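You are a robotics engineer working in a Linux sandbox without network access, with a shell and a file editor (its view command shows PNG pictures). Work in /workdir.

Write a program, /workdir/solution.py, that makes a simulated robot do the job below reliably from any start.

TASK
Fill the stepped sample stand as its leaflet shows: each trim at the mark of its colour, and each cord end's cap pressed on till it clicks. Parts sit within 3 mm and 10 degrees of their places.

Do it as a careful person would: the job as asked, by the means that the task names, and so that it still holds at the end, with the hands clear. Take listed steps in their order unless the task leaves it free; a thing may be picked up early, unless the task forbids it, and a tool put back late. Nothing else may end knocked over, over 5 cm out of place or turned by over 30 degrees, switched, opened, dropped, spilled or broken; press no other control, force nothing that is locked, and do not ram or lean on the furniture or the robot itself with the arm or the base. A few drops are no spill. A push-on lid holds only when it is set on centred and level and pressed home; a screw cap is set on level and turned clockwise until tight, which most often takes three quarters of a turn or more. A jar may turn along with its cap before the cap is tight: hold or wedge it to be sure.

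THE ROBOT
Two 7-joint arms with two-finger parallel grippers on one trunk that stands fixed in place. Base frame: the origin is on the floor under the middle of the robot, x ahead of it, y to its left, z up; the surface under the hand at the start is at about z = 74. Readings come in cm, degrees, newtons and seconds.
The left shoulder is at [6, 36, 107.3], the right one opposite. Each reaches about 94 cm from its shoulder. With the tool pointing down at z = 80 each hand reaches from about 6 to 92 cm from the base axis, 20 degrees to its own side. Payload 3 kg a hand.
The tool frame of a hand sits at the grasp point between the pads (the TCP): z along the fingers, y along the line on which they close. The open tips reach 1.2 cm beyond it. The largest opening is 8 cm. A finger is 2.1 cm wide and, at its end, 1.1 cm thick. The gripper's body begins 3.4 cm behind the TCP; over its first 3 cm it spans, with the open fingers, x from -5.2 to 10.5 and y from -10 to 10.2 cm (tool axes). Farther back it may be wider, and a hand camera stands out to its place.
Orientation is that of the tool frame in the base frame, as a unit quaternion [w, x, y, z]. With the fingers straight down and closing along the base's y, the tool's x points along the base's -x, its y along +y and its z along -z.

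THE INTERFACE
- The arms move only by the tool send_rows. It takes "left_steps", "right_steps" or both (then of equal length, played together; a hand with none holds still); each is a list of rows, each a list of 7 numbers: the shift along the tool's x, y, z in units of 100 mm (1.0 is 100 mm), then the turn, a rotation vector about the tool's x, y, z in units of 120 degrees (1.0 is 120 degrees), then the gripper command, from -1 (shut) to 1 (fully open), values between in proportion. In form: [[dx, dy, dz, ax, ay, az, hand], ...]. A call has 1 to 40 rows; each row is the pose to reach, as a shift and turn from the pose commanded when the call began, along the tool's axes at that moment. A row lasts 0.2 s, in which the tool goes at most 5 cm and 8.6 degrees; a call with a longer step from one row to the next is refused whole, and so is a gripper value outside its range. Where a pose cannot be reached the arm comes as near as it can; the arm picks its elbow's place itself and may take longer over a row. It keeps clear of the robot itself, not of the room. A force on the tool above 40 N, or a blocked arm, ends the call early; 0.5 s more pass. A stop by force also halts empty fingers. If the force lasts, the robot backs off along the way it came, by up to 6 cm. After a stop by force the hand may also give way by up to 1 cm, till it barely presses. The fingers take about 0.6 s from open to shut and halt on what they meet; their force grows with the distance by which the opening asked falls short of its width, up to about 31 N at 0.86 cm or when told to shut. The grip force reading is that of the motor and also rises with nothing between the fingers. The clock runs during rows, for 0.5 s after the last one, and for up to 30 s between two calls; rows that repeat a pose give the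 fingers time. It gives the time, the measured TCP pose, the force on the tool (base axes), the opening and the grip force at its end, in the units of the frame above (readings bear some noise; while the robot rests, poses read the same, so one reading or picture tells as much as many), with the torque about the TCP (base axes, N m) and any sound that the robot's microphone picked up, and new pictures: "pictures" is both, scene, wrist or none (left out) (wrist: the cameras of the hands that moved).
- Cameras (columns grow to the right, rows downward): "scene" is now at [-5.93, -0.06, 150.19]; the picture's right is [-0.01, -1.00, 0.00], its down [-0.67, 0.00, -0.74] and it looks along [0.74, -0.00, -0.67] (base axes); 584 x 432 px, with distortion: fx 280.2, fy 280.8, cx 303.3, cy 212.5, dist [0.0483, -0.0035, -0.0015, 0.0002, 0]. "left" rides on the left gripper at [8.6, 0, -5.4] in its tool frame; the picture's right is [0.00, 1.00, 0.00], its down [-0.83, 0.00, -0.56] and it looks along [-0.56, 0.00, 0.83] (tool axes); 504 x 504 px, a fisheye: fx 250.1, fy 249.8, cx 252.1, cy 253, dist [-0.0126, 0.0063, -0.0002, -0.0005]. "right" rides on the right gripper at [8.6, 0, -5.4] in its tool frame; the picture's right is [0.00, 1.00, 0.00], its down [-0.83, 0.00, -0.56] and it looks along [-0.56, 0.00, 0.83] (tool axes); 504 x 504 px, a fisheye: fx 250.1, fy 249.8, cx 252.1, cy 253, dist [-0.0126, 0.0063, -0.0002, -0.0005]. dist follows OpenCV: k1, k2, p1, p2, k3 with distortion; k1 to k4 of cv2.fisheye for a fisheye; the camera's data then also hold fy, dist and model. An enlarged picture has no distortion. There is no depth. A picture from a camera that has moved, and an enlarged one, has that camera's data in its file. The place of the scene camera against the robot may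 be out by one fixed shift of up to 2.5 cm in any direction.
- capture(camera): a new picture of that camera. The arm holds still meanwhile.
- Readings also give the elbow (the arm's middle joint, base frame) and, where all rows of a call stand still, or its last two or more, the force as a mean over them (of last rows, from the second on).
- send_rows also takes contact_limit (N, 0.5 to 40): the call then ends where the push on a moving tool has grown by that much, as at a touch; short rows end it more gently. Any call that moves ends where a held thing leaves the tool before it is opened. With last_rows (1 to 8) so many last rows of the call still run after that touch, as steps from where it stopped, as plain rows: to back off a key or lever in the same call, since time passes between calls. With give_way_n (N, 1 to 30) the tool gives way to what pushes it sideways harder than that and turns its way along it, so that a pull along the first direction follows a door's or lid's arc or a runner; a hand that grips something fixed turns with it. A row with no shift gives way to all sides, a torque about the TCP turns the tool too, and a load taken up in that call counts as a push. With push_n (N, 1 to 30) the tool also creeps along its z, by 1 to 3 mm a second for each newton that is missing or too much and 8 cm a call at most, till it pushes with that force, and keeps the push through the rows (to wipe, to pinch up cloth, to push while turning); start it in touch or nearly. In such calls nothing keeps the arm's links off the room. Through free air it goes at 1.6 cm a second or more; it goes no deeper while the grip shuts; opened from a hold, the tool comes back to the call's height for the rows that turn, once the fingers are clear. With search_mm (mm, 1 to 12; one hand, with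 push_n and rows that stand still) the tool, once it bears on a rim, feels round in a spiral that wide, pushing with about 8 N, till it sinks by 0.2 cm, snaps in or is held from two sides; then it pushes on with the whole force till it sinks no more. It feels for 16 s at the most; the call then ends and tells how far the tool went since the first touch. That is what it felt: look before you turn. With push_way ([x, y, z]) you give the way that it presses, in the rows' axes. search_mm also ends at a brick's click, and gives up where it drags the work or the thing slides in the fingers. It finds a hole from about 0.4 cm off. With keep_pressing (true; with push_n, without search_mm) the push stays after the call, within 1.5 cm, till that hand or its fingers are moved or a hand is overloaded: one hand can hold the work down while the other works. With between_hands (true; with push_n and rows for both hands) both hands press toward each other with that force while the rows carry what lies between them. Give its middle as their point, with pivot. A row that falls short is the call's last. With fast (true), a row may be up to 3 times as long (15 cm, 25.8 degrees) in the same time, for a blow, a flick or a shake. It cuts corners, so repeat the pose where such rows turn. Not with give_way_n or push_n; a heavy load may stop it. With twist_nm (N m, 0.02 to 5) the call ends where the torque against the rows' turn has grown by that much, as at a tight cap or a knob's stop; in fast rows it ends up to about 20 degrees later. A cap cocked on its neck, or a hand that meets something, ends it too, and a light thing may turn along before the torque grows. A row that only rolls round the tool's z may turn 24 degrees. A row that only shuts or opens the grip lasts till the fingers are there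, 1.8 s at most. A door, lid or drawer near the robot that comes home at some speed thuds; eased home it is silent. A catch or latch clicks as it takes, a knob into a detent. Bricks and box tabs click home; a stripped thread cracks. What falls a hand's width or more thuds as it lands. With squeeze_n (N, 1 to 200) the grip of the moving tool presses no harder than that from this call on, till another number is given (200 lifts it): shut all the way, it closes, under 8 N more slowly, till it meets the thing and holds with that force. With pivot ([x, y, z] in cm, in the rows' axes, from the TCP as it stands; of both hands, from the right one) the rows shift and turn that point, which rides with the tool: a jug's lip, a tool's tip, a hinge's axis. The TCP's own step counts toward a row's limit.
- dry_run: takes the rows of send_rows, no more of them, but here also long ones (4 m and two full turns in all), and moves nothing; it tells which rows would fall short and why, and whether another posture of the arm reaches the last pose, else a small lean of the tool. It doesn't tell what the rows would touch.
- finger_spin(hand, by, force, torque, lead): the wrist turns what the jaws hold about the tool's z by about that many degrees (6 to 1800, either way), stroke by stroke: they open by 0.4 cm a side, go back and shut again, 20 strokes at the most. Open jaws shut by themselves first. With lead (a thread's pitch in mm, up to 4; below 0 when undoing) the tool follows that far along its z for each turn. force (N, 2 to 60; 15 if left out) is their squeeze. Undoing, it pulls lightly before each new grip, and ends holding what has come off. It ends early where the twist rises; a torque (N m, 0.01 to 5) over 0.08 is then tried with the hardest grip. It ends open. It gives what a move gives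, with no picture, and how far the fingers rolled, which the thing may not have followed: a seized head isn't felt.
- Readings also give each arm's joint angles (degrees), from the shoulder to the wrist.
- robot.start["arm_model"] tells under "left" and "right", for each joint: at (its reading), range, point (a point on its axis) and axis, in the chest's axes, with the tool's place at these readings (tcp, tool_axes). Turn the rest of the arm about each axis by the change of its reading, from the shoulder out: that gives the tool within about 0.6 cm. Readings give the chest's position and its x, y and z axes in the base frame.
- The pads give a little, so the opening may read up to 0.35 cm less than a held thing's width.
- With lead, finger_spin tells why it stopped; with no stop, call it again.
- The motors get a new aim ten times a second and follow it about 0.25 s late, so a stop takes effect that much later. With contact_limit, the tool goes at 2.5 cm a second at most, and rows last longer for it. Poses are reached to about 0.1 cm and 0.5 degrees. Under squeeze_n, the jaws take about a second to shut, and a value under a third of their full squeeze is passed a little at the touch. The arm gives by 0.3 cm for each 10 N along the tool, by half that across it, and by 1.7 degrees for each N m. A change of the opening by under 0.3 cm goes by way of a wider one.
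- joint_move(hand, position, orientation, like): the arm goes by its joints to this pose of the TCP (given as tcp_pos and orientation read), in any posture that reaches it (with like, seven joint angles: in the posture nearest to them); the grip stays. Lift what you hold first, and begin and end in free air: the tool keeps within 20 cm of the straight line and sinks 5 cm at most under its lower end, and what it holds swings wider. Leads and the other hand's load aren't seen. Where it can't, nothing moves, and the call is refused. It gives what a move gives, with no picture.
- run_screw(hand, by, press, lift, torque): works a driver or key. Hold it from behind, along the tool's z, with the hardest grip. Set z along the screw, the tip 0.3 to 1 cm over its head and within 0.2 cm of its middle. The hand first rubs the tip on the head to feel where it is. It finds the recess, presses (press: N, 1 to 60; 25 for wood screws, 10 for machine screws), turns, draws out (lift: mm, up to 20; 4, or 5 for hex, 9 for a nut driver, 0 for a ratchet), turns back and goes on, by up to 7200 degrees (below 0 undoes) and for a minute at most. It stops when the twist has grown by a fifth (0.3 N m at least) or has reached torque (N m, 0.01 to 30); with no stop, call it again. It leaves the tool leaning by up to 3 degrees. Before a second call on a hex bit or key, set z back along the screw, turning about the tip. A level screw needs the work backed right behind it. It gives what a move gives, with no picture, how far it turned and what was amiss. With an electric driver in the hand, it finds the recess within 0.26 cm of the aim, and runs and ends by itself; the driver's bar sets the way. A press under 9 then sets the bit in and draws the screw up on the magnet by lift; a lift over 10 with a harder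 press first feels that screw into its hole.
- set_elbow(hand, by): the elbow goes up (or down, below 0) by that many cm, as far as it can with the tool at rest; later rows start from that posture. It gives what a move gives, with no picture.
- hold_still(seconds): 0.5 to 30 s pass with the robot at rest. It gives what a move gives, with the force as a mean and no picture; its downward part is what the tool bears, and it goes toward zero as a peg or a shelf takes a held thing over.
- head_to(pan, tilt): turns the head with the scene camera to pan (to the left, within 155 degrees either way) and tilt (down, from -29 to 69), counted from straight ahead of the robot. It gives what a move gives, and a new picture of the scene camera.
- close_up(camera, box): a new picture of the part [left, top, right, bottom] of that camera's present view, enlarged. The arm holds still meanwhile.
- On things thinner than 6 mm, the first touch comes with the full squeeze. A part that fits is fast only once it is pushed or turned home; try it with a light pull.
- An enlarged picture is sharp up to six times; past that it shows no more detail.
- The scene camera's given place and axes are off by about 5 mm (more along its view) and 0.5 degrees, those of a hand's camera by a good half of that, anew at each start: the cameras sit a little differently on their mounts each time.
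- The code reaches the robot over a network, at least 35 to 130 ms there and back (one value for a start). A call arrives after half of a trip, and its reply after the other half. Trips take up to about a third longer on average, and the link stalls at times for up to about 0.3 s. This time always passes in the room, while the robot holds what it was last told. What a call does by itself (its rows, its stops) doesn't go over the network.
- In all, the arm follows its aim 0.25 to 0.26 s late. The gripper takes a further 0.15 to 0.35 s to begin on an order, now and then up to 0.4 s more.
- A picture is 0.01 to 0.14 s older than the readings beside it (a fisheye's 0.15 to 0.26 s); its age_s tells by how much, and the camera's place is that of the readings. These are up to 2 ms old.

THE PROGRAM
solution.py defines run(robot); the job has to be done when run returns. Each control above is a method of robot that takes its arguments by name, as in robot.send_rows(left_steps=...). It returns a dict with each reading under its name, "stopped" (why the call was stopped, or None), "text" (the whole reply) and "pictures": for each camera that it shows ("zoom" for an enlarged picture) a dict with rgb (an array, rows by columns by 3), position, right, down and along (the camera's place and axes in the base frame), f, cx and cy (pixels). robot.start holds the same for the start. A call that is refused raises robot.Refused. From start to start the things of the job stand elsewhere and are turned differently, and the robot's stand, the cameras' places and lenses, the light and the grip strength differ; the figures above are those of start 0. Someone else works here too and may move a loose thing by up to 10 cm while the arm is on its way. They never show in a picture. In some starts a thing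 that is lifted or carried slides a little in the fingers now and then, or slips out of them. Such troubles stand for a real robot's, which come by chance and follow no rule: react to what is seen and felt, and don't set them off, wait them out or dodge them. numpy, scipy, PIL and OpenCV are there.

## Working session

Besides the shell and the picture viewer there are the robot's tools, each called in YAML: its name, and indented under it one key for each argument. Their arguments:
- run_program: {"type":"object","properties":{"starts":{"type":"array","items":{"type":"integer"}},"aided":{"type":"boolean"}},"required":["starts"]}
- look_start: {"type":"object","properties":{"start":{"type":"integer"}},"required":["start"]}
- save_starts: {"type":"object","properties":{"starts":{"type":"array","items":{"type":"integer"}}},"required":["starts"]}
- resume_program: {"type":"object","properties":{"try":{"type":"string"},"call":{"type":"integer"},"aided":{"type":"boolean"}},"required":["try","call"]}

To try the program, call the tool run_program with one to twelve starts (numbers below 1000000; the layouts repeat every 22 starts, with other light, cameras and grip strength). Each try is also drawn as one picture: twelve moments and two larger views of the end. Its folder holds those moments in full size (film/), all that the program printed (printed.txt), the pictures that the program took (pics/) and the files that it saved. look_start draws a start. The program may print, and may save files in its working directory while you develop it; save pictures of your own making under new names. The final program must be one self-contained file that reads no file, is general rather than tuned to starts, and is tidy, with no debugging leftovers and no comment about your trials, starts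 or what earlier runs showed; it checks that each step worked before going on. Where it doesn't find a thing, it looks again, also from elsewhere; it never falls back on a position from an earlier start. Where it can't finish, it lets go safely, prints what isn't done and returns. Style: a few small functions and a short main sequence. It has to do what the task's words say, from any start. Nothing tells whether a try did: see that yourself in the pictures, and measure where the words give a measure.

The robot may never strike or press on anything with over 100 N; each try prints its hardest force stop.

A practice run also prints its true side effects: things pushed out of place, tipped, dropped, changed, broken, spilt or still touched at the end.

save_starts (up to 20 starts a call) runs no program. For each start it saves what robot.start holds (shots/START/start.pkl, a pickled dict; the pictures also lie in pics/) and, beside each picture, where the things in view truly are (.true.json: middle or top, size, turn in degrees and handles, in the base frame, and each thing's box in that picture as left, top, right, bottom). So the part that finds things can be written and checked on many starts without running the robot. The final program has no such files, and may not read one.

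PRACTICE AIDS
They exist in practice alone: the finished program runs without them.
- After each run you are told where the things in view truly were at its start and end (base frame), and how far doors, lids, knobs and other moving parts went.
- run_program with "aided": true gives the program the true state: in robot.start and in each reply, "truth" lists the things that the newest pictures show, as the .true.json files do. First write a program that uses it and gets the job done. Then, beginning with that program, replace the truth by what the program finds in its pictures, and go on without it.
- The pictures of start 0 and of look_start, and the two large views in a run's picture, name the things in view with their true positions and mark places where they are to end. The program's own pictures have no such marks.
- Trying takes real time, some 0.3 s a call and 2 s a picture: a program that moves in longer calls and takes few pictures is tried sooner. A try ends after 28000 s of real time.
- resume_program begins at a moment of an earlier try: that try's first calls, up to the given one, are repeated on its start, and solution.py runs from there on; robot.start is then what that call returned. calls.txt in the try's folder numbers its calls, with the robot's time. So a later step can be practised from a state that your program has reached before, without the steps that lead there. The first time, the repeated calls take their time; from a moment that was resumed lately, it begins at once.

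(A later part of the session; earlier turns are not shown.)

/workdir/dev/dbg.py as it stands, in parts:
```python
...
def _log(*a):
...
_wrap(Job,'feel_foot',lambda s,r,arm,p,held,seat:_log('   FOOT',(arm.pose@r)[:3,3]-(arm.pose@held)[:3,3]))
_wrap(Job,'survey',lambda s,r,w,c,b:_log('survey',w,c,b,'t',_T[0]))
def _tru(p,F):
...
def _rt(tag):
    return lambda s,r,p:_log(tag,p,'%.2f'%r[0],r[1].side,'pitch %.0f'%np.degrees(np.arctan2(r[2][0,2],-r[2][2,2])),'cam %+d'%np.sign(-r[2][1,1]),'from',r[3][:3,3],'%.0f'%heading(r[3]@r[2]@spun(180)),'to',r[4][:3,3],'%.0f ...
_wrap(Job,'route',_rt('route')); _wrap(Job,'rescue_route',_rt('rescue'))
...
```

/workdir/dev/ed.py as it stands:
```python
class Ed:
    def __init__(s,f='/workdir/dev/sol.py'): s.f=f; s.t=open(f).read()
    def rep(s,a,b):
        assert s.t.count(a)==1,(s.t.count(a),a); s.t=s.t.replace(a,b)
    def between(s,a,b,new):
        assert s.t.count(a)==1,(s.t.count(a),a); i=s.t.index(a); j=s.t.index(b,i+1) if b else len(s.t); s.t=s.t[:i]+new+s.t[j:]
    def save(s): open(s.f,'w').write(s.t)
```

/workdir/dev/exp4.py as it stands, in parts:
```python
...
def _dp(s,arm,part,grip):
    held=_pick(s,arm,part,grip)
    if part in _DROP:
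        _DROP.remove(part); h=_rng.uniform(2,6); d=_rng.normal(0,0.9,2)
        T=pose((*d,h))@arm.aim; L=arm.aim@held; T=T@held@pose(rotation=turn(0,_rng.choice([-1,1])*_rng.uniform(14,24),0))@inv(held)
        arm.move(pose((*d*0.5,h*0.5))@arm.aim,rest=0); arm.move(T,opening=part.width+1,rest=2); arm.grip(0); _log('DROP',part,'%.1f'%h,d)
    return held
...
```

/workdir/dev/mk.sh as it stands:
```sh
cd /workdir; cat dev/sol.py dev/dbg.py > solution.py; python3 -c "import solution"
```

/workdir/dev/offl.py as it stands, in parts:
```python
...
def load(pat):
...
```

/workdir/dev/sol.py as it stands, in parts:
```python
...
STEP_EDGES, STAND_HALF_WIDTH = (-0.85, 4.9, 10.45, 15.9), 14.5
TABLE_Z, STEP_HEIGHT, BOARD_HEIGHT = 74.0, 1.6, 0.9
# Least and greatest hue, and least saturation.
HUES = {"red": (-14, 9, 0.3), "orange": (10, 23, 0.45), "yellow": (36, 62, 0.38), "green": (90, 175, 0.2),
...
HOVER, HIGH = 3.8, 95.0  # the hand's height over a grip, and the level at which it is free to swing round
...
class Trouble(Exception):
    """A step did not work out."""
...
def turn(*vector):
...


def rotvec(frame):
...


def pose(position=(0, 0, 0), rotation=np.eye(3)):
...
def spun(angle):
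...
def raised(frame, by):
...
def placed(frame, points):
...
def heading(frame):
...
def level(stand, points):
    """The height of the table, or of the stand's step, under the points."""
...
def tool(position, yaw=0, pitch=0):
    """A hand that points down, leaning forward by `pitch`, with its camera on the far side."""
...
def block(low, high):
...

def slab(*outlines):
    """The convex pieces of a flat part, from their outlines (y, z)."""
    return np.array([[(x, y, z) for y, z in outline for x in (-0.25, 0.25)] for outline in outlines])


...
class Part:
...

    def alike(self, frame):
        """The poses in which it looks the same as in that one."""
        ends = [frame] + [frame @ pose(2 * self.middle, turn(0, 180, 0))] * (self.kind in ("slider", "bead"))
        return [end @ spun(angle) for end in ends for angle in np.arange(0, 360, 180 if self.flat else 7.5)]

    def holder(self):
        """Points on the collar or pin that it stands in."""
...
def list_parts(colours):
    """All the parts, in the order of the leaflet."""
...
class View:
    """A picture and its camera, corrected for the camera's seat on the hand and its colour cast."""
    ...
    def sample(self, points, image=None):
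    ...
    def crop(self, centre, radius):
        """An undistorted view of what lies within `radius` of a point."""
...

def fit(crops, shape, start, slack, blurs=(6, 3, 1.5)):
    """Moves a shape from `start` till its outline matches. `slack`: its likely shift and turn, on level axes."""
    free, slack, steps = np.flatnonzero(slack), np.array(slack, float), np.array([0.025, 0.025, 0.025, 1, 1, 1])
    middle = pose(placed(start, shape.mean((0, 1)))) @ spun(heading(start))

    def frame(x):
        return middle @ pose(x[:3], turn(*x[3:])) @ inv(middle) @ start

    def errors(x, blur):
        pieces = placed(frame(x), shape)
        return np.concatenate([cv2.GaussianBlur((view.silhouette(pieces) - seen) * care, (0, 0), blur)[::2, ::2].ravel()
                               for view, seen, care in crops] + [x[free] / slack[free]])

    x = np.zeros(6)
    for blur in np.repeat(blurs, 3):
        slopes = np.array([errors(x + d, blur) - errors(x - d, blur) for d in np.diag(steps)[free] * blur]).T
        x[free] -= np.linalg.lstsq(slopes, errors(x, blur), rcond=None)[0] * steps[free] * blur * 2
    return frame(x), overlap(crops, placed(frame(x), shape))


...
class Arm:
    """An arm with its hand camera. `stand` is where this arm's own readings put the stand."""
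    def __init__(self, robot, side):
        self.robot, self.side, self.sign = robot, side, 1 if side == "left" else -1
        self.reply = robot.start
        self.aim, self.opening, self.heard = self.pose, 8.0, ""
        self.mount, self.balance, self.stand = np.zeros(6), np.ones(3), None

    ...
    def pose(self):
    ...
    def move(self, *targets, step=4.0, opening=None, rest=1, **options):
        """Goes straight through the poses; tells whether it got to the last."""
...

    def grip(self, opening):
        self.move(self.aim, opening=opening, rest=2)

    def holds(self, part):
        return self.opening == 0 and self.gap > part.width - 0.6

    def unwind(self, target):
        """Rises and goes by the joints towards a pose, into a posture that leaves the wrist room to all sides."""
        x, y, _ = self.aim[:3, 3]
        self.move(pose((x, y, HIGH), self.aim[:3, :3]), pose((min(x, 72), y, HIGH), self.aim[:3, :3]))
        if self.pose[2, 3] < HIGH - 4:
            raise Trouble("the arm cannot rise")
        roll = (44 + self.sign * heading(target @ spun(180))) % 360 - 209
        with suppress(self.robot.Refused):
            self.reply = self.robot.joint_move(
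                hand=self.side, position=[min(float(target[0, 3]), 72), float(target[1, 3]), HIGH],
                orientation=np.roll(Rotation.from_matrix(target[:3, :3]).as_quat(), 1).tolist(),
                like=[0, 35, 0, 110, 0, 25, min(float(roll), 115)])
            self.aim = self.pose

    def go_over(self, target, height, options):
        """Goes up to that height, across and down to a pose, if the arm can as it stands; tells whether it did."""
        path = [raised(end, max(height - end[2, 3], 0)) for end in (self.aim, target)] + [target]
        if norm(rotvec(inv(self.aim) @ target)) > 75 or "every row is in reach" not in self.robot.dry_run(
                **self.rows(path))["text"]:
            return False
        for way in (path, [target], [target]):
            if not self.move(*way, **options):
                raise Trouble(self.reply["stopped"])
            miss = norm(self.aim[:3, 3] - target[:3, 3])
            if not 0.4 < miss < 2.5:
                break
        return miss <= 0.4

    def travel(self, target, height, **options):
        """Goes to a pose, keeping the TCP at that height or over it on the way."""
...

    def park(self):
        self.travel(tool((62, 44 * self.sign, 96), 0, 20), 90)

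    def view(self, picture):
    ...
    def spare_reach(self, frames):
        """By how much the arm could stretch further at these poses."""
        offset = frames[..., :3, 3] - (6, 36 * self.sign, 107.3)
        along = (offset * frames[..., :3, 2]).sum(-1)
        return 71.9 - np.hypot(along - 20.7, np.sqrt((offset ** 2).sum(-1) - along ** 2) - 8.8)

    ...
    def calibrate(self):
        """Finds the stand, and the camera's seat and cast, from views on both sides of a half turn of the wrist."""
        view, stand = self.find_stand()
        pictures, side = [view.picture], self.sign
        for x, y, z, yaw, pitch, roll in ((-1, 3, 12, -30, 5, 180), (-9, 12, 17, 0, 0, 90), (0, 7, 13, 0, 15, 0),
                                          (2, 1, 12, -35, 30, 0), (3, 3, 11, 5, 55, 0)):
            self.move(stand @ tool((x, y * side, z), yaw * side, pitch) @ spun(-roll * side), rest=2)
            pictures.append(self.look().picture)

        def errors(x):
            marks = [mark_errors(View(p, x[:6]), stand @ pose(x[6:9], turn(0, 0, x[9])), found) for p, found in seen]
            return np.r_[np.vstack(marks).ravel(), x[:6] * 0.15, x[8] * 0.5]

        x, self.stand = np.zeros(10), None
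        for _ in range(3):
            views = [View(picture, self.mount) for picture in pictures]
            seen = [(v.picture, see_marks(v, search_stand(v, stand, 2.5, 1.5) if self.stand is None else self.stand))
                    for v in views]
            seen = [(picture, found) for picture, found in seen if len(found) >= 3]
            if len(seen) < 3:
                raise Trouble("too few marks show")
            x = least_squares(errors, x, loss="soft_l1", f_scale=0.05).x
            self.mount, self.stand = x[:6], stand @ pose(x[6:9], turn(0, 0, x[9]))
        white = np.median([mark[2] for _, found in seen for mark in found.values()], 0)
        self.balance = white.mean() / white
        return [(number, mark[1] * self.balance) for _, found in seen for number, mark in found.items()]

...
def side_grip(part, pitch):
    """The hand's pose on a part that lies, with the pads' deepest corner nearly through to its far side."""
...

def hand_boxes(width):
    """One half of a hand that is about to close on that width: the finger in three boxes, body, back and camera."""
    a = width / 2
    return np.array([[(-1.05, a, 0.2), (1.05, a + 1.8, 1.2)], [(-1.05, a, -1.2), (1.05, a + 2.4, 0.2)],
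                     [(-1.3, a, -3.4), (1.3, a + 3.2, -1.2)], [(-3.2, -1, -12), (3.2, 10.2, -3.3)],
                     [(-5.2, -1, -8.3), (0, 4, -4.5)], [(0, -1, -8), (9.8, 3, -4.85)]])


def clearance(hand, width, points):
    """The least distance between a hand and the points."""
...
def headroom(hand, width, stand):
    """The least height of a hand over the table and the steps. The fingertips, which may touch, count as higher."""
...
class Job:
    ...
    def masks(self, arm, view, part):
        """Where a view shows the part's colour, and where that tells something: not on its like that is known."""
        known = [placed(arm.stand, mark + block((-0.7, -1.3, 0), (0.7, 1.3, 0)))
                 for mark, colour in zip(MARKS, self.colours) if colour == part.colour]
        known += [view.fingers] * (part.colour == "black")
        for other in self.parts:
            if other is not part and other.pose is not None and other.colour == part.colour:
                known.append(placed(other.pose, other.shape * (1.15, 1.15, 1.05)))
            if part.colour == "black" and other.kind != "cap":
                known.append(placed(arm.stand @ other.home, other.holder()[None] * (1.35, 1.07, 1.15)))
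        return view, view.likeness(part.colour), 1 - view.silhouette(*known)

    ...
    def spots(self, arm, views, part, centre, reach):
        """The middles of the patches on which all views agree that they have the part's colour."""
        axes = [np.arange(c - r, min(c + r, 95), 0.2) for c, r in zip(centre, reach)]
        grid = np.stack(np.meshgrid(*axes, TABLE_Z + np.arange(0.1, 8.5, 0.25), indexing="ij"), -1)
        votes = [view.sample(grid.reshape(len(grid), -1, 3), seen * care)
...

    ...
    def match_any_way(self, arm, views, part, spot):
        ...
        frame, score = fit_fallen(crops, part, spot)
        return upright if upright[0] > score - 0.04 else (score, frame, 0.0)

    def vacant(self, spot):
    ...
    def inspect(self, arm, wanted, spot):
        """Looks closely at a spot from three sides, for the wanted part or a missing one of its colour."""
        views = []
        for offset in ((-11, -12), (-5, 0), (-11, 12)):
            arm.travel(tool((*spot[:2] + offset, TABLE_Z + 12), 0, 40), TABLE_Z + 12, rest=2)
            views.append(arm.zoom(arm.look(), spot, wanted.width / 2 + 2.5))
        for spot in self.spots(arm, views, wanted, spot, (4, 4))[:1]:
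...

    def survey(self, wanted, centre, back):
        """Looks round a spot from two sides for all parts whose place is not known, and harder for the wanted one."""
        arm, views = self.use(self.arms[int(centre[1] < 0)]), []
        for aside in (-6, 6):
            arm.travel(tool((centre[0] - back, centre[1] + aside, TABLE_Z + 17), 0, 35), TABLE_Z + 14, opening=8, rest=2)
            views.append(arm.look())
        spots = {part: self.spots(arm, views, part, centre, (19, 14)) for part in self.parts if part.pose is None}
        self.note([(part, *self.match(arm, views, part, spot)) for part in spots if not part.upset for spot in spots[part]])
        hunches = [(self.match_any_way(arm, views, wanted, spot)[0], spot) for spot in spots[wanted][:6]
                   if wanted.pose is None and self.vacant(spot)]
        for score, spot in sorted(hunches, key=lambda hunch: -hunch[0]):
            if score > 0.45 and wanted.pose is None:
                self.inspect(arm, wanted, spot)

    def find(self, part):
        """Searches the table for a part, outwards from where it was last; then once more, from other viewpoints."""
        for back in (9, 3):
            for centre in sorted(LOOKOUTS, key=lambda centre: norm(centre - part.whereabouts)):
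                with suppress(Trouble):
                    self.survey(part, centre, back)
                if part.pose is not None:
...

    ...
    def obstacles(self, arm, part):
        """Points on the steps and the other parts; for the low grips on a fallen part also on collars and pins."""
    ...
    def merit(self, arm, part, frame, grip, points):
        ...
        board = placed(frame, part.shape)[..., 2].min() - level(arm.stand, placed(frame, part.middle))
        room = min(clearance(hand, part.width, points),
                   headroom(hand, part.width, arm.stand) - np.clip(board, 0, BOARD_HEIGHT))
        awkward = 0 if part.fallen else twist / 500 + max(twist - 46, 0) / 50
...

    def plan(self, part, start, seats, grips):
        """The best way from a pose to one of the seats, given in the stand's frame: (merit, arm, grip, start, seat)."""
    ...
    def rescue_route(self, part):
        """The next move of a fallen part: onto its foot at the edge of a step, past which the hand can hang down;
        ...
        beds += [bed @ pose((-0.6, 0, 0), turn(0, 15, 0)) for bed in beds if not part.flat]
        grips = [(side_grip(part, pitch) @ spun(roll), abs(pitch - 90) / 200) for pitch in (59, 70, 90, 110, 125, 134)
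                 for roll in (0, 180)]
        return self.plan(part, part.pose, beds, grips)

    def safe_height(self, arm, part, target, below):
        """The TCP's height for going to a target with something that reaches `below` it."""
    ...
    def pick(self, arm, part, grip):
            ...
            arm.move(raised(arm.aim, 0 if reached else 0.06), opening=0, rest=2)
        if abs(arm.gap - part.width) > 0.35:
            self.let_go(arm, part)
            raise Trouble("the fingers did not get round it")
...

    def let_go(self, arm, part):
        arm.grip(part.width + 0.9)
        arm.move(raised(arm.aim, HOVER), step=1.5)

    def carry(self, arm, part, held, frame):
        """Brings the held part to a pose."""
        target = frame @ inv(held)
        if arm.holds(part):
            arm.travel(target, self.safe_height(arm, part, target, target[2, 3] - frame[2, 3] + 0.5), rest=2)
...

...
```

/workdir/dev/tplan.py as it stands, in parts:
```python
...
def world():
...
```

```bash
cd /workdir && cat > dev/vins.py <<'E'
from offl import *
def loadins(run):
    return pickle.load(open('/workdir/runs/%s/ins.pkl'%run,'rb'))
def sceneins(r):
    job=Job.__new__(Job); job.colours=r['colours']; job.parts=list_parts(r['colours']); part=job.parts[r['index']]
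    for p,o in zip(job.parts,r['poses']): p.pose=o
    arm=Arm.__new__(Arm); arm.side=r['side']; arm.mount=r['mount']; arm.balance=r['balance']; arm.stand=r['stand']
    views=[View({**p,'rgb':cv2.imdecode(p['rgb'],1)},r['mount'],r['balance'],f) for p,f in r['views']]
    return job,arm,part,views
E
cd dev && rm -f /tmp/v.png && python3 - <<'E'
from vins import *
rows=[]
for run,ns in (('022_start6',(238,)),('022_start10',(132,473))):
    for r in loadins(run):
        job,arm,part,views=sceneins(r)
        if r['n'] in ns and part.kind=='cap' and len(views)==3:
            ims=[]
            for v in views:
                c=v.crop(r['spot'],2.0); im=np.uint8(np.clip(c.rgb,0,255)); im=cv2.resize(im,None,fx=3,fy=3,interpolation=cv2.INTER_CUBIC); ims.append(im)
            rows.append(np.hstack(ims))
cv2.imwrite('/tmp/v.png',np.vstack(rows)[...,::-1])
E
```

```text
(no output)
```

View /tmp/v.png

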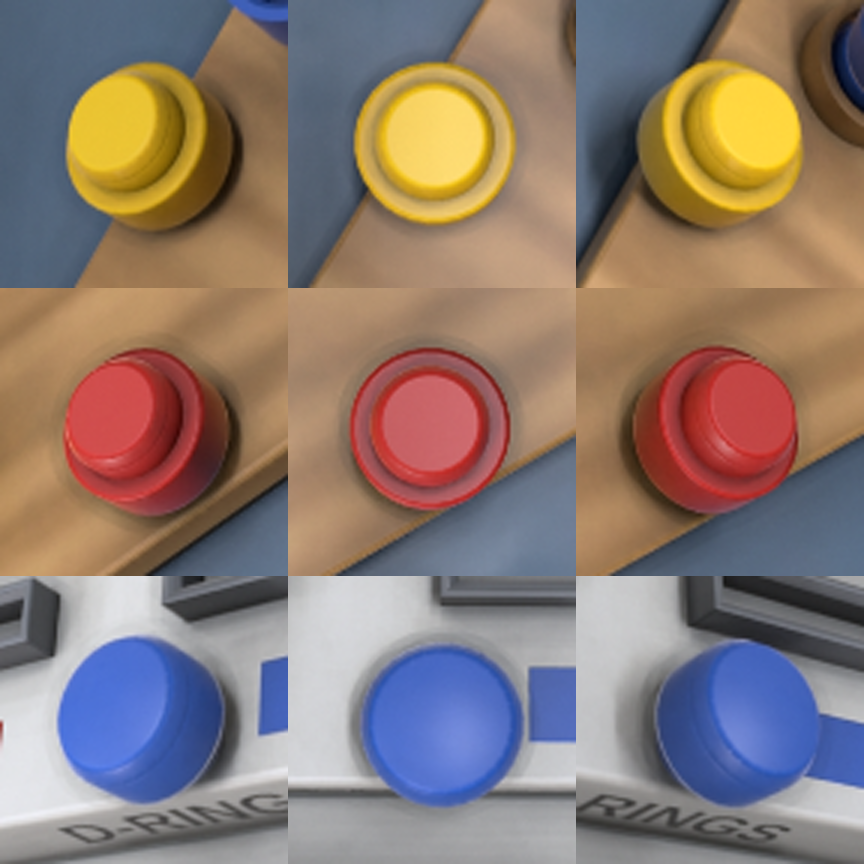

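```bash
cd /workdir && awk '/DROP orange bead/{f=1} f' runs/022_start10/dbg.txt | grep -v "noted\|anyway 2\|survey\|no go\|UNWIND\|guard\|slider" | sed 's/  */ /g; s/\[ /[/g; s/ \]/]/g' | cut -c1-150 | head -30; echo; awk '/^#54 /{f=1} /^#87 /{f=0} f' runs/022_start7/dbg.txt | grep "black" | sed 's/  */ /g; s/\[ /[/g; s/ \]/]/g' | cut -c1-110 | head -14; echo;  grep -h "^#14[0-6] " runs/022_start6/dbg.txt | sed 's/  */ /g; s/\[ /[/g; s/ \]/]/g' | cut -c1-260 | head
```

```text
#984 DROP orange bead 2.9 [-1.16 0.54]
#986 shift TROUBLE it slipped out
#1014 anyway 3 orange bead 0.85 [71.28 14.35 75.05] tilt 94 az 76 hd 75 | true-fit [0.02 -0.05 0.15] tilt 90 yaw -13.0 sunk 0.0
#1014 rescue orange bead -0.32 left pitch 70 cam +1 from [71.55 15.42 74.97] -103 to [-7. 0. -0.45] 180 t 2434.7
#1020 look orange bead sc 0.89 d [-0.01 -0.05 -0.07] [0. -0. 0.] at [71.51 15.5 74.97] gap 3.5
#1020 true [0.06 -0.14 0.15] tilt 90 yaw 77.0
#1023 stop left row 6 (left hand): F limit [] [71.01 13.65 76.18] F [0.1 -0.4 0.3] gap 3.5
#1025 shift TROUBLE the fingers did not get round it
#1055 anyway 3 orange bead 0.94 [71.28 14.35 75.07] tilt 89 az 77 hd 77 | true-fit [0.02 -0.05 0.13] tilt 90 yaw -13.0 sunk 0.0
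#1055 rescue orange bead -0.34 right pitch 70 cam -1 from [71.53 15.42 75.08] 77 to [-7. 0. -0.45] 180 t 2508.9
#1063 look orange bead sc 0.95 d [0.01 0.09 -0.03] [0. -0. -0.] at [71.62 15.43 75.08] gap 3.45
#1063 true [-0.07 -0.06 0.13] tilt 90 yaw 77.0
#1065 stop right row 13 (right hand): F limit [] [71.13 13.52 77.] F [-1.1 0.2 3.] gap 3.45
#1067 shift TROUBLE the fingers did not get round it
#1095 anyway 3 orange bead 0.87 [71.28 14.36 75.06] tilt 89 az 77 hd 77 | true-fit [0.02 -0.06 0.14] tilt 90 yaw -13.0 sunk 0.0
#1095 rescue orange bead -0.50 right pitch 134 cam +1 from [71.05 13.29 75.05] 77 to [-10. -2. 0.15] 180 t 2582.9
#1103 look orange bead sc 0.95 d [0.01 -0.1 -0.02] [-0. -0. 0.] at [71.14 13.25 75.05] gap 3.47
#1103 true [-0.08 -0.02 0.14] tilt 90 yaw 77.0
#1105 stop right row 5 (right hand): F limit [] [71.32 13.6 78.37] F [0.2 0.2 1.3] gap 3.47
#1107 shift TROUBLE the fingers did not get round it
#1135 anyway 3 orange bead 0.84 [71.3 14.36 75.03] tilt 96 az 75 hd 73 | true-fit [-0. -0.06 0.17] tilt 90 yaw -13.0 sunk 0.0
#1135 rescue orange bead -0.72 left pitch 70 cam +1 from [71.58 15.42 74.92] -104 to [-7. 0. -0.45] 180 t 2655.2
#1135 shift TROUBLE no hand can get at it
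#1163 anyway 3 orange bead 0.87 [71.3 14.36 75.04] tilt 92 az 75 hd 76 | true-fit [0. -0.06 0.16] tilt 90 yaw -13.0 sunk 0.0
#1163 rescue orange bead -0.65 right pitch 90 cam +1 from [71.57 15.42 74.99] -104 to [-7. 0. -0.45] 180 t 2702.3
#1171 look orange bead sc 0.94 d [0.02 0.06 -0.02] [-0. 0. 0.] at [71.64 15.43 74.99] gap 3.53
#1171 true [-0.06 -0.06 0.16] tilt 90 yaw 77.0
#1173 stop right row 14 (right hand): F limit [] [71.31 14.07 76.09] F [-0.5 1.2 1.5] gap 3.53
#1175 ABORT at the fingers did not get round it
#1175 NOTE [('cord bead', [72.0, 14.2, 75.1], -13.0, 90), ('cord end cap', [68.2, -29.0, 75.8], -106.0, 180)]

#54 DROP black D-ring 4.6 [0.24 1.71]
#62 anyway 2 black D-ring 0.42 [56.8 19.6 81.11] tilt 99 az 85 hd 69 | true-fit [11. 11.3 -4.51] tilt 0 yaw -7
#62 anyway 2 black D-ring 0.59 [84.15 16.77 75.4] tilt 167 az -63 hd 95 | true-fit [0.75 11.33 1.] tilt 0 yaw 
#62 anyway 2 black D-ring 0.33 [48.66 22.92 75.2] tilt 0 az 0 hd 26 | true-fit [19.14 7.98 1.4] tilt 0 yaw -73
#62 anyway 2 black D-ring 0.45 [53.98 21.47 79.43] tilt 62 az -2 hd 17 | true-fit [13.82 9.43 -2.83] tilt 0 ya
#62 anyway 2 black D-ring 0.25 [55.02 31.52 76.68] tilt 124 az -63 hd -113 | true-fit [12.78 -0.62 -0.08] tilt
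#74 anyway 3 black D-ring 0.54 [85.7 13.66 77.06] tilt 163 az -9 hd -0 | true-fit [-0.8 14.44 -0.66] tilt 0 ya
#86 anyway 3 black D-ring 0.28 [52.8 25.94 74.89] tilt 119 az 69 hd 151 | true-fit [15. 4.96 1.71] tilt 0 yaw 
#86 survey black D-ring [72 31] 9 t 138.9
#92 anyway 2 black D-ring 0.69 [82.17 8.37 81.07] tilt 56 az -164 hd -168 | true-fit [2.73 19.73 -4.67] tilt 0
#92 anyway 2 black D-ring 0.69 [77.66 10.43 79.36] tilt 134 az 24 hd 12 | true-fit [-5.46 15.37 -4.26] tilt 90
#92 anyway 2 black D-ring 0.39 [48.96 9.96 76.19] tilt 169 az 157 hd 41 | true-fit [23.24 15.84 -1.09] tilt 90
#92 anyway 2 black D-ring 0.30 [52.53 5.55 76.26] tilt 102 az 72 hd 111 | true-fit [19.67 20.25 -1.16] tilt 90
#92 anyway 2 black D-ring 0.38 [72.72 10.12 78.03] tilt 152 az 43 hd 7 | true-fit [-0.52 15.68 -2.93] tilt 90 

#140 look yellow bell sc 0.64 d [-0.06 0.11 -0.06] [-0. -0. -0.] at [84.37 -27.59 75.21] gap 3.42
#140 true [-0.06 -0.24 -0.28] tilt 71 yaw -6.0
#142 guard True [-0. -0.06 0.13]
#143 guard True [0.1 0.04 -0.06]
#144 grip 2.01 [83.96 -28.43 77.44] F [-1.4 -1.2 2.5] [17 73 -16 47 -8 63 -59]
#145 no go right [83.88 -28.38 78.46] [77.11 1.86 81.51] turn 105 [18 71 -16 49 -8 62 -59] 
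#146 UNWIND right [77.11 1.86 81.51] 0 -> [71.74 -28.02 95.21] [29 29 -20 97 -15 57 -56]
#146 no go right [71.74 -28.02 95.21] [77.11 1.86 81.51] turn 105 [29 29 -20 97 -15 57 -56] 
#146 set_down TROUBLE out of reach
```

```bash
cd /workdir/dev && python3 - <<'E'
from vins import *
for run in sorted(os.path.basename(os.path.dirname(f)) for f in glob.glob('/workdir/runs/02*/ins.pkl')) if (os:=__import__('os')) else []:
    k=0
    for r in loadins(run):
        job,arm,part,views=sceneins(r)
        if part.kind=='cap' and len(views)==3 and abs(r['r'][1][2,2])>0.87:
            k+=1
            if k>2 and r['truth']['tilt']>100: continue
            F=r['r'][1]; c=placed(F,part.middle)
            rad,t=np.meshgrid(np.arange(0.3,1.01,0.07),np.linspace(0,2*np.pi,36))
            v=views[1]; P=v.sample(c+np.stack([rad*np.cos(t),rad*np.sin(t),0*t+0.6],-1)).sum(2); P/=P[:,:2].mean()
            dip=(np.minimum(np.maximum.accumulate(P,1),np.maximum.accumulate(P[:,::-1],1)[:,::-1])-P).max(1)
            print(run,r['n'],part,r['truth']['tilt'],P.mean(0).round(2),'dip %.3f'%np.median(dip))
E
```

```text
021_start2 56 yellow cap 0 [1.   1.   1.   0.99 0.95 0.87 0.75 0.69 1.   1.17 1.38] dip 0.352
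021_start2 134 yellow cap 0 [1.   1.   1.   0.98 0.94 0.86 0.76 0.73 1.   1.14 1.32] dip 0.334
021_start2 202 yellow cap 0 [1.   1.   1.   0.98 0.93 0.86 0.74 0.72 0.98 1.16 1.34] dip 0.360
021_start2 275 yellow cap 0 [1.   1.   1.   0.99 0.95 0.87 0.75 0.7  1.   1.15 1.34] dip 0.334
021_start2 425 yellow cap 0 [1.   1.   1.   0.98 0.93 0.86 0.75 0.73 1.01 1.17 1.38] dip 0.347
021_start3 56 yellow cap 0 [1.   1.   1.   1.   0.97 0.86 0.75 0.78 1.26 1.42 1.58] dip 0.310
021_start3 166 blue cap 0 [1.01 0.99 0.98 0.96 0.95 0.94 0.93 0.93 0.91 0.83 0.77] dip 0.004
021_start3 204 red cap 0 [1.01 0.99 0.97 0.95 0.93 0.91 0.9  0.89 0.87 0.77 0.7 ] dip 0.000
021_start3 222 blue cap 0 [1.01 0.99 0.97 0.96 0.94 0.93 0.93 0.92 0.91 0.82 0.75] dip 0.002
022_start10 132 red cap 180 [1.   1.   1.   1.   0.97 0.86 0.67 0.66 0.79 0.85 0.84] dip 0.249
022_start10 176 red cap 180 [1.   1.   1.   1.   0.99 0.86 0.65 0.65 0.77 0.85 0.86] dip 0.232
022_start10 473 blue cap 0 [1.01 0.99 0.98 0.97 0.95 0.94 0.93 0.91 0.9  0.79 0.77] dip 0.004
022_start4 118 red cap 0 [1.   1.   0.95 0.92 0.86 0.83 0.82 0.81 0.8  0.81 0.81] dip 0.023
022_start6 238 yellow cap 180 [1.   1.   1.   1.   0.99 0.9  0.72 0.63 0.76 0.84 0.82] dip 0.233
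022_start6 278 yellow cap 180 [1.   1.   1.   1.   0.98 0.89 0.72 0.62 0.77 0.86 0.85] dip 0.237
```

```bash
cd /workdir/dev && cp sol.py sol_v3.py && python3 - <<'E'
from ed import Ed
e=Ed()
e.rep('''TABLE_Z, STEP_HEIGHT, BOARD_HEIGHT = 74.0, 1.6, 0.9
''','''TABLE_X, TABLE_Z, STEP_HEIGHT, BOARD_HEIGHT = (55, 95), 74.0, 1.6, 0.9
''')
e.rep('''    def alike(self, frame):
        """The poses in which it looks the same as in that one."""
        ends = [frame] + [frame @ pose(2 * self.middle, turn(0, 180, 0))] * (self.kind in ("slider", "bead"))
''','''    def span(self, grip):
        """How far the fingers stand apart in that grip."""
        return np.ptp(self.shape @ grip[:3, 1])

    def upended(self, frame):
        return frame @ pose(2 * self.middle, turn(0, 180, 0))

    def alike(self, frame):
        """The poses in which it looks the same as in that one."""
        ends = [frame] + [self.upended(frame)] * (self.kind in ("slider", "bead"))
''')
e.rep('''def fit(crops, shape, start''','''def shows_plug(view, top):
    """Whether the cap under a point stands on its head: from above, a dark ring then shows round its plug."""
    radius, angle = np.meshgrid(np.arange(0.3, 1.01, 0.07), np.linspace(0, 2 * np.pi, 36))
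    light = view.sample(top + np.stack([radius * np.cos(angle), radius * np.sin(angle), 0 * radius], -1)).sum(2)
    banks = np.minimum(np.maximum.accumulate(light, 1), np.maximum.accumulate(light[:, ::-1], 1)[:, ::-1])
    return np.median((banks - light).max(1)) > 0.1 * light[:, 0].mean()


def fit(crops, shape, start''')
e.rep('''        self.reply = robot.start
        self.aim, self.opening, self.heard = self.pose, 8.0, ""
''','''        self.reply, self.shoulder = robot.start, np.array([6, 36 * self.sign, 107.3])
        self.aim, self.opening, self.span, self.heard = self.pose, 8.0, 0.0, ""
''')
e.rep('''    def holds(self, part):
        return self.opening == 0 and self.gap > part.width - 0.6
''','''    def holds(self):
        return self.opening == 0 and self.gap > self.span - 0.6

    def let_go(self):
        self.move(self.aim, opening=self.span + 0.9, rest=2)
        self.move(raised(self.aim, HOVER), step=1.5)

    def reaches(self, path):
        return "every row is in reach" in self.robot.dry_run(**self.rows(path))["text"]

    def rise(self):
        """Goes up into free air, if need be with the hand more in line with the forearm."""
        (x, y, _), rotation = self.aim[:3, 3], self.aim[:3, :3]
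        forearm = self.aim[:3, 3] - self.reply[self.side + "_elbow"]
        lean = np.degrees(np.cross(rotation[:, 2], forearm / norm(forearm)))
        for share in (0, 0.5, 1, 1.5):
            path = [pose((ahead, y, HIGH), turn(*lean * share) @ rotation) for ahead in (x, min(x, 72))]
            if self.reaches(path):
                break
        self.move(*path)
        if self.pose[2, 3] < HIGH - 4:
            raise Trouble("the arm cannot rise")
''')
e.rep('''    def grip(self, opening):
        self.move(self.aim, opening=opening, rest=2)

''','')
e.between('''        x, y, _ = self.aim[:3, 3]
        self.move(pose((x, y, HIGH), self.aim''','''        for way in (path, [target], [target]):''','''        self.rise()
        steeper = turn(*np.degrees(np.cross(target[:3, 2], (0, 0, -0.6)))) @ target[:3, :3]
        roll = (44 + self.sign * heading(target @ spun(180))) % 360 - 209
        with suppress(self.robot.Refused):
            self.reply = self.robot.joint_move(
                hand=self.side, position=[min(float(target[0, 3]), 72), float(target[1, 3]), HIGH],
                orientation=np.roll(Rotation.from_matrix(steeper).as_quat(), 1).tolist(),
                like=[0, 35, 0, 110, 0, 25, min(float(roll), 115)])
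            self.aim = self.pose

    def go_over(self, target, height, options):
        """Goes up to that height, across and down to a pose, if the arm can as it stands; tells whether it did."""
        path = [raised(end, max(height - end[2, 3], 0)) for end in (self.aim, target)] + [target]
        if height < HIGH and norm(rotvec(inv(self.aim) @ target)) > 75 or not self.reaches(path):
            return False
''')
e.rep('''    def park(self):
        self.travel(tool((62, 44 * self.sign, 96), 0, 20), 90)
''','''    def hang_over(self, x, y, z):
        """Brings the open hand to a point, leaning the more the farther out that is, so that the wrist stays bent."""
        pitch = 1.15 * (norm((x, y) - self.shoulder[:2]) - 42) + 0.8 * (z - 91)
        self.travel(tool((x, y, z), 0, np.clip(pitch, 5, 42)), min(z, 88), opening=8, rest=2)

    def park(self):
        self.hang_over(62, 44 * self.sign, HIGH)
''')
e.rep('''frames[..., :3, 3] - (6, 36 * self.sign, 107.3)''','''frames[..., :3, 3] - self.shoulder''')
e.rep('''def hand_boxes(width):''','''def end_grip(part, aside):
    """The hand's pose on a part that lies, with the fingers on its foot and its top."""
    return tool((part.depth / 2 - 1.3, aside, part.height / 2), 0, 90) @ spun(90)


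def hand_boxes(width):''')
e.rep('''        known += [view.fingers] * (part.colour == "black")
''','''        if part.colour == "black":
            known += [view.fingers] + [placed(arm.stand, riser) for riser in RISERS]
''')
e.rep('''def slab(*outlines):''','''RISERS = [block((x - 0.2, -STAND_HALF_WIDTH, (k - 1) * STEP_HEIGHT), (x + 0.2, STAND_HALF_WIDTH, k * STEP_HEIGHT))
          for k, x in enumerate(STEP_EDGES[:3])]


def slab(*outlines):''')
e.rep('''        axes = [np.arange(c - r, min(c + r, 95), 0.2) for c, r in zip(centre, reach)]
''','''        low, high = centre[:2] - reach, centre[:2] + reach
        axes = np.arange(*np.clip((low[0], high[0]), *TABLE_X), 0.2), np.arange(low[1], high[1], 0.2)
''')
e.rep('''        return upright if upright[0] > score - 0.04 else (score, frame, 0.0)
''','''        score, frame, sunk = upright if upright[0] > score - 0.04 else (score, frame, 0.0)
        if part.kind == "cap" and abs(frame[2, 2]) > 0.87:
            if shows_plug(views[1], placed(frame, part.middle) + (0, 0, 0.6)) == (frame[2, 2] > 0):
                frame = part.upended(frame)
        return score, frame, sunk
''')
e.rep('''            arm.travel(tool((*spot[:2] + offset, TABLE_Z + 12), 0, 40), TABLE_Z + 12, rest=2)
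''','''            arm.hang_over(*spot[:2] + offset, TABLE_Z + 12)
''')
e.rep('''    def survey(self, wanted, centre, back):
        """Looks round a spot from two sides for all parts whose place is not known, and harder for the wanted one."""
''','''    def survey(self, wanted, centre, back, least):
        """Looks round a spot from two sides for all parts whose place is not known, and closer at what has the
        `least` likeness to the wanted one."""
''')
e.rep('''            arm.travel(tool((centre[0] - back, centre[1] + aside, TABLE_Z + 17), 0, 35), TABLE_Z + 14, opening=8, rest=2)
''','''            arm.hang_over(centre[0] - back, centre[1] + aside, TABLE_Z + 17.5)
''')
e.rep('''spots[wanted][:6]''','''spots[wanted][:12]''')
e.rep('''            if score > 0.45 and wanted.pose is None:
                self.inspect(arm, wanted, spot)
''','''            if score > least and wanted.pose is None:
                with suppress(Trouble):
                    self.inspect(arm, wanted, spot)
''')
e.rep('''then once more, from other viewpoints."""
        for back in (9, 3):''','''then again, harder and from other viewpoints."""
        for back, least in ((9, 0.68 if part.colour == "black" else 0.45), (3, 0.4)):''')
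e.rep('''self.survey(part, centre, back)''','''self.survey(part, centre, back, least)''')
e.rep('''        room = min(clearance(hand, part.width, points),
                   headroom(hand, part.width, arm.stand) - np.clip(board, 0, BOARD_HEIGHT))''','''        room = min(clearance(hand, part.span(grip), points),
                   headroom(hand, part.span(grip), arm.stand) - np.clip(board, 0, BOARD_HEIGHT))''')
e.rep('''        grips = [(side_grip(part, pitch) @ spun(roll), abs(pitch - 90) / 200) for pitch in (59, 70, 90, 110, 125, 134)
                 for roll in (0, 180)]
        return self.plan(part, part.pose, beds, grips)''','''        grips = [(side_grip(part, pitch), abs(pitch - 90) / 200) for pitch in (59, 70, 90, 110, 125, 134)]
        grips += [(end_grip(part, aside), 0.15 + abs(aside) / 10) for aside in ((0, -0.7, 0.7) if part.flat else (0,))]
        return self.plan(part, part.pose, beds, [(grip @ spun(roll), cost) for grip, cost in grips for roll in (0, 180)])''')
e.rep('''        for _ in range(3):
            hover = raised(part.pose @ grip, HOVER)
            arm.travel(hover, self.safe_height(arm, part, hover, 3), opening=part.width + 1.2, rest=2)''','''        arm.span = part.span(grip)
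        for _ in range(3):
            hover = raised(part.pose @ grip, HOVER)
            arm.travel(hover, self.safe_height(arm, part, hover, 3), opening=arm.span + 1.2, rest=2)''')
e.rep('''        if abs(arm.gap - part.width) > 0.35:
            self.let_go(arm, part)''','''        if abs(arm.gap - arm.span) > 0.35:
            arm.let_go()''')
e.rep('''    def let_go(self, arm, part):
        arm.grip(part.width + 0.9)
        arm.move(raised(arm.aim, HOVER), step=1.5)

''','')
e.t=e.t.replace('arm.holds(part)','arm.holds()').replace('self.let_go(arm, part)','arm.let_go()')
e.save()
e=Ed('/workdir/dev/dbg.py')
e.rep("lambda s,r,w,c,b:_log('survey',w,c,b,'t',_T[0])","lambda s,r,w,c,b,l:_log('survey',w,c,b,'t',_T[0])")
e.rep("'cam %+d'%np.sign(-r[2][1,1])","'cam %+.0f'%(-r[2][1,1])")
e.save()
e=Ed('/workdir/dev/exp4.py')
e.rep("opening=part.width+1,rest=2); arm.grip(0)","opening=part.width+1,rest=2); arm.move(arm.aim,opening=0,rest=2)")
e.save()
E
cat tplan.py; grep -n "part.width" sol.py
```

```text
from offl import *
import time
class R: start={s+k:v for s in('left','right') for k,v in (('_tcp_pos',[60,0,90]),('_orientation',[0,1,0,0]))}
cols='black red blue green orange purple yellow red blue yellow green orange purple'.split()
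def world():
    job=Job(R()); job.colours=cols; job.parts=list_parts(cols)
    for a in job.arms: a.stand=pose((75,1.8,75.5))
    P=[(67.8,25.7),(74.7,36.5),(82.3,31.3),(65,32.8),(77.5,29.4),(69.9,34.6),(79.6,38.4),(80.9,-34.7),(83.7,-24.7),(82.3,-29.7),(76.2,-27.9),(74.7,-32.9),(77.6,-22.9),(67.4,-11.2),(67.9,-3.3),(64.3,1.5)]
    for p,xy in zip(job.parts,P): p.pose=pose((*xy,73.9 if p.kind=='bead' else 74.8))@spun(21*p.flat)
    return job
def show(tag,p,r,t): print(tag,p,'%.2f'%r[0],r[1].side,'p %.0f'%np.degrees(np.arctan2(r[2][0,2],-r[2][2,2])),'cam %+d'%np.sign(-r[2][1,1]),'yaw %.0f'%heading(r[3]@r[2]@spun(180)),'to',r[4][:3,3],'%.2f'%r[4][2,2],'%.1fs'%(time.time()-t))
if __name__=='__main__':
  job=world()
  for k in (0,3,6,7,13):
    t=time.time(); show('route',job.parts[k],job.route(job.parts[k]),t)
  for k in (0,4,7,10,13):
    for where,yaw,tilt in ((None,0,90),(None,100,90),((66,8),180,90),(None,0,180)):
        job=world(); p=job.parts[k]
        if tilt==180 and p.kind not in('bell','cap'): continue
        xy=p.pose[:2,3] if where is None else where; z=p.pose[2,3] if where is None else 73.9
        F=pose((*xy,0),turn(0,0,yaw)@turn(0,tilt,0))@pose(-p.middle); p.pose=raised(F,z-placed(F,p.shape)[...,2].min()); p.fallen=True
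        t=time.time(); show('resc %s %d %d'%(where,yaw,tilt),p,job.rescue_route(p),t)
643:        crops = [self.masks(arm, view.crop(spot, part.width / 2 + 1.5), part) for view in views]
658:        crops = [self.masks(arm, view.crop(spot, part.width / 2 + 1.5), part) for view in views]
714:        centre, radius = placed(guess, part.showing().mean((0, 1))), part.width / 2 + 1.3
766:                if other.flat and other is not part and other.width >= part.width and self.vacant(placed(slot, part.middle)):
768:                    merit = min(merit, self.plan(part, slot, [part.home], grips)[0]) - (other.width - part.width) / 10
778:        perches = [perch for perch in perches if clearance(arm.stand @ perch @ grip_on(part, 42), part.width, points) > 0.4]
784:        beds = [bed for bed in beds if clearance(arm.stand @ bed @ side_grip(part, 59), part.width, points) > 0.7
```

```bash
cd /workdir/dev && cat > tcover.py <<'E'
from tplan import *
from multiprocessing import Pool
def one(seed):
    rng=np.random.default_rng(seed); job=world(); k=rng.choice(16); p=job.parts[k]
    for j in range(k):
        q=job.parts[j]
        if q.kind!=p.kind or rng.random()<.5:
            if q.flat or q.kind=='bell': job.collars.append(placed(q.pose,np.minimum(q.holder(),(9,9,.6))))
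            q.pose=job.arms[0].stand@q.home; q.done=q.on_stand=True
    if p.flat or p.kind=='bell': job.collars.append(placed(p.pose,np.minimum(p.holder(),(9,9,.6))))
    pts=job.obstacles(job.arms[0],type('P',(),dict(kind='x',fallen=True,colour=''))) 
    own=p.pose; p.fallen=True; pts=job.obstacles(job.arms[0],p)
    where='own' if rng.random()<.6 else 'stand'
    for _ in range(200):
        xy=own[:2,3]+rng.normal(0,2.2,2) if where=='own' else placed(job.arms[0].stand@p.home,np.zeros(3))[:2]+rng.normal(0,3,2)
        F=pose((*xy,0),turn(0,0,rng.uniform(0,360))@turn(0,90,0))@pose(-p.middle)
        S=placed(F,p.shape).reshape(-1,3); L=level(job.arms[0].stand,S)
        if np.ptp(L)>0: continue
        z=own[2,3] if where=='own' and L[0]<74.5 else L[0]
        F=raised(F,z-S[:,2].min()); S=placed(F,p.shape*(1,1,1)); S=np.vstack([S.reshape(-1,3),S.mean(1),placed(F,p.middle)])
        if norm(S[:,None]-pts,axis=-1).min()>0.5: break
    else: return None
    p.pose=F; r=job.rescue_route(p)
    return p.kind,where,r[0],abs(r[2][1,1])<.5
if __name__=='__main__':
    R=[r for r in Pool(8).map(one,range(200)) if r]
    for kind in('D-ring','slider','bell','cap','bead'):
        for w in('own','stand'):
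            m=np.array([r[2] for r in R if r[:2]==(kind,w)]); print(kind,w,len(m),'ok %d'%(m>-0.1).sum(),'cross %d'%sum(r[3] for r in R if r[:2]==(kind,w)),np.sort(m)[:6].round(2))
E
nproc; time OMP_NUM_THREADS=1 python3 tcover.py
```

```text
2
D-ring own 21 ok 16 cross 4 [-0.21 -0.21 -0.21 -0.21 -0.2   0.06]
D-ring stand 19 ok 0 cross 0 [-inf -inf -inf -inf -inf -inf]
slider own 22 ok 21 cross 3 [-0.11  0.37  0.37  0.75  0.83  0.84]
slider stand 11 ok 2 cross 3 [ -inf  -inf  -inf  -inf -5.51 -3.63]
bell own 26 ok 20 cross 4 [-0.21 -0.21 -0.2  -0.2  -0.2  -0.11]
bell stand 16 ok 12 cross 9 [-3.15 -0.68 -0.33 -0.18  0.01  0.22]
cap own 24 ok 24 cross 2 [0.2  0.2  0.21 0.21 0.21 0.21]
cap stand 18 ok 14 cross 3 [-0.38 -0.23 -0.23 -0.15  0.14  0.19]
bead own 29 ok 29 cross 0 [0.2  0.2  0.2  0.21 0.21 0.23]
bead stand 13 ok 8 cross 5 [-0.72 -0.38 -0.38 -0.37 -0.12  0.09]
real	2m59.243s
user	5m40.271s
sys	0m5.799s
```

```bash
cd /workdir && sh dev/mk.sh && cat dev/summ.py
```

```text
import sys,glob,re,numpy as np
np.set_printoptions(precision=2,suppress=True,linewidth=200)
def vec(s): return np.array([float(v) for v in s.split()])
G={};L={};H={}
for d in sorted(sum([glob.glob(p) for p in sys.argv[1:]],[])):
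    ls=open(d+'/dbg.txt').read().splitlines(); n=s=0; ev=[]; part=''
    for i,l in enumerate(ls):
        if ' route ' in l: part=' '.join(l.split()[2:4]); kind=part.split()[1]
        if 'LOWER' in l:
            n+=1; s+='ch:' in l or "[' [" in l; e=vec(re.search(r'(?:True|False) \[(.*?)\]',l)[1])
            if 'False' in l: ev.append(l.split()[0]+' '+part+' stuck %s'%e)
            else: L.setdefault(kind,[]).append([*e,'ch:' in l or "[' [" in l])
        if 'FOOT' in l or 'TROUBLE' in l and 'shift' in l or 'NOT SEEN' in l or 'Traceback' in l or 'NOTE' in l: ev.append(' '.join(l.split())[:110])
        if ' grip ' in l and 'guard True' in ls[i-1]: G.setdefault(kind,[]).append(vec(re.search(r'\[(.*?)\]',ls[i-1])[1]))
        if '   held ' in l:
            sc=float(re.search(r'sc (\S+)',l)[1]); m=re.findall(r'\[(.*?)\]',l); D=vec(m[0]); R=vec(m[1])
            t=vec(re.search(r'\[(.*?)\]',ls[i+1])[1]) if ' true ' in ls[i+1] else None
            if t is not None: H.setdefault(kind,[]).append(t)
            if sc<.8 or abs(D).max()>.22 or abs(R).max()>4 or t is not None and abs(t-[0,.03,.12]).max()>.22: ev.append('%s %s held sc %.2f d %s %s true %s'%(l.split()[0],part,sc,D,R,' '.join(ls[i+1].split()[2:]) if t is not None else ''))
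        if '  look ' in l:
            sc=float(re.search(r'sc (\S+)',l)[1]); D=vec(re.findall(r'\[(.*?)\]',l)[0])
            if sc<.62 or abs(D).max()>.5: ev.append(' '.join(l.split())[:70])
        if ' stand [' in l and abs(vec(re.search(r'\[(.*?)\]',l)[1])).max()>.35: ev.append(' '.join(l.split()))
    print(d[5:],'lowers',n,'searches',s,ls[-1]); [print('    ',e) for e in ev]
for name,T in (('grip err',G),('lower',L),('held true-fit',H)):
    print(name,'; '.join('%s %s±%s'%(k,np.mean(v,0),np.std(v,0)[:3]) for k,v in T.items()))
```

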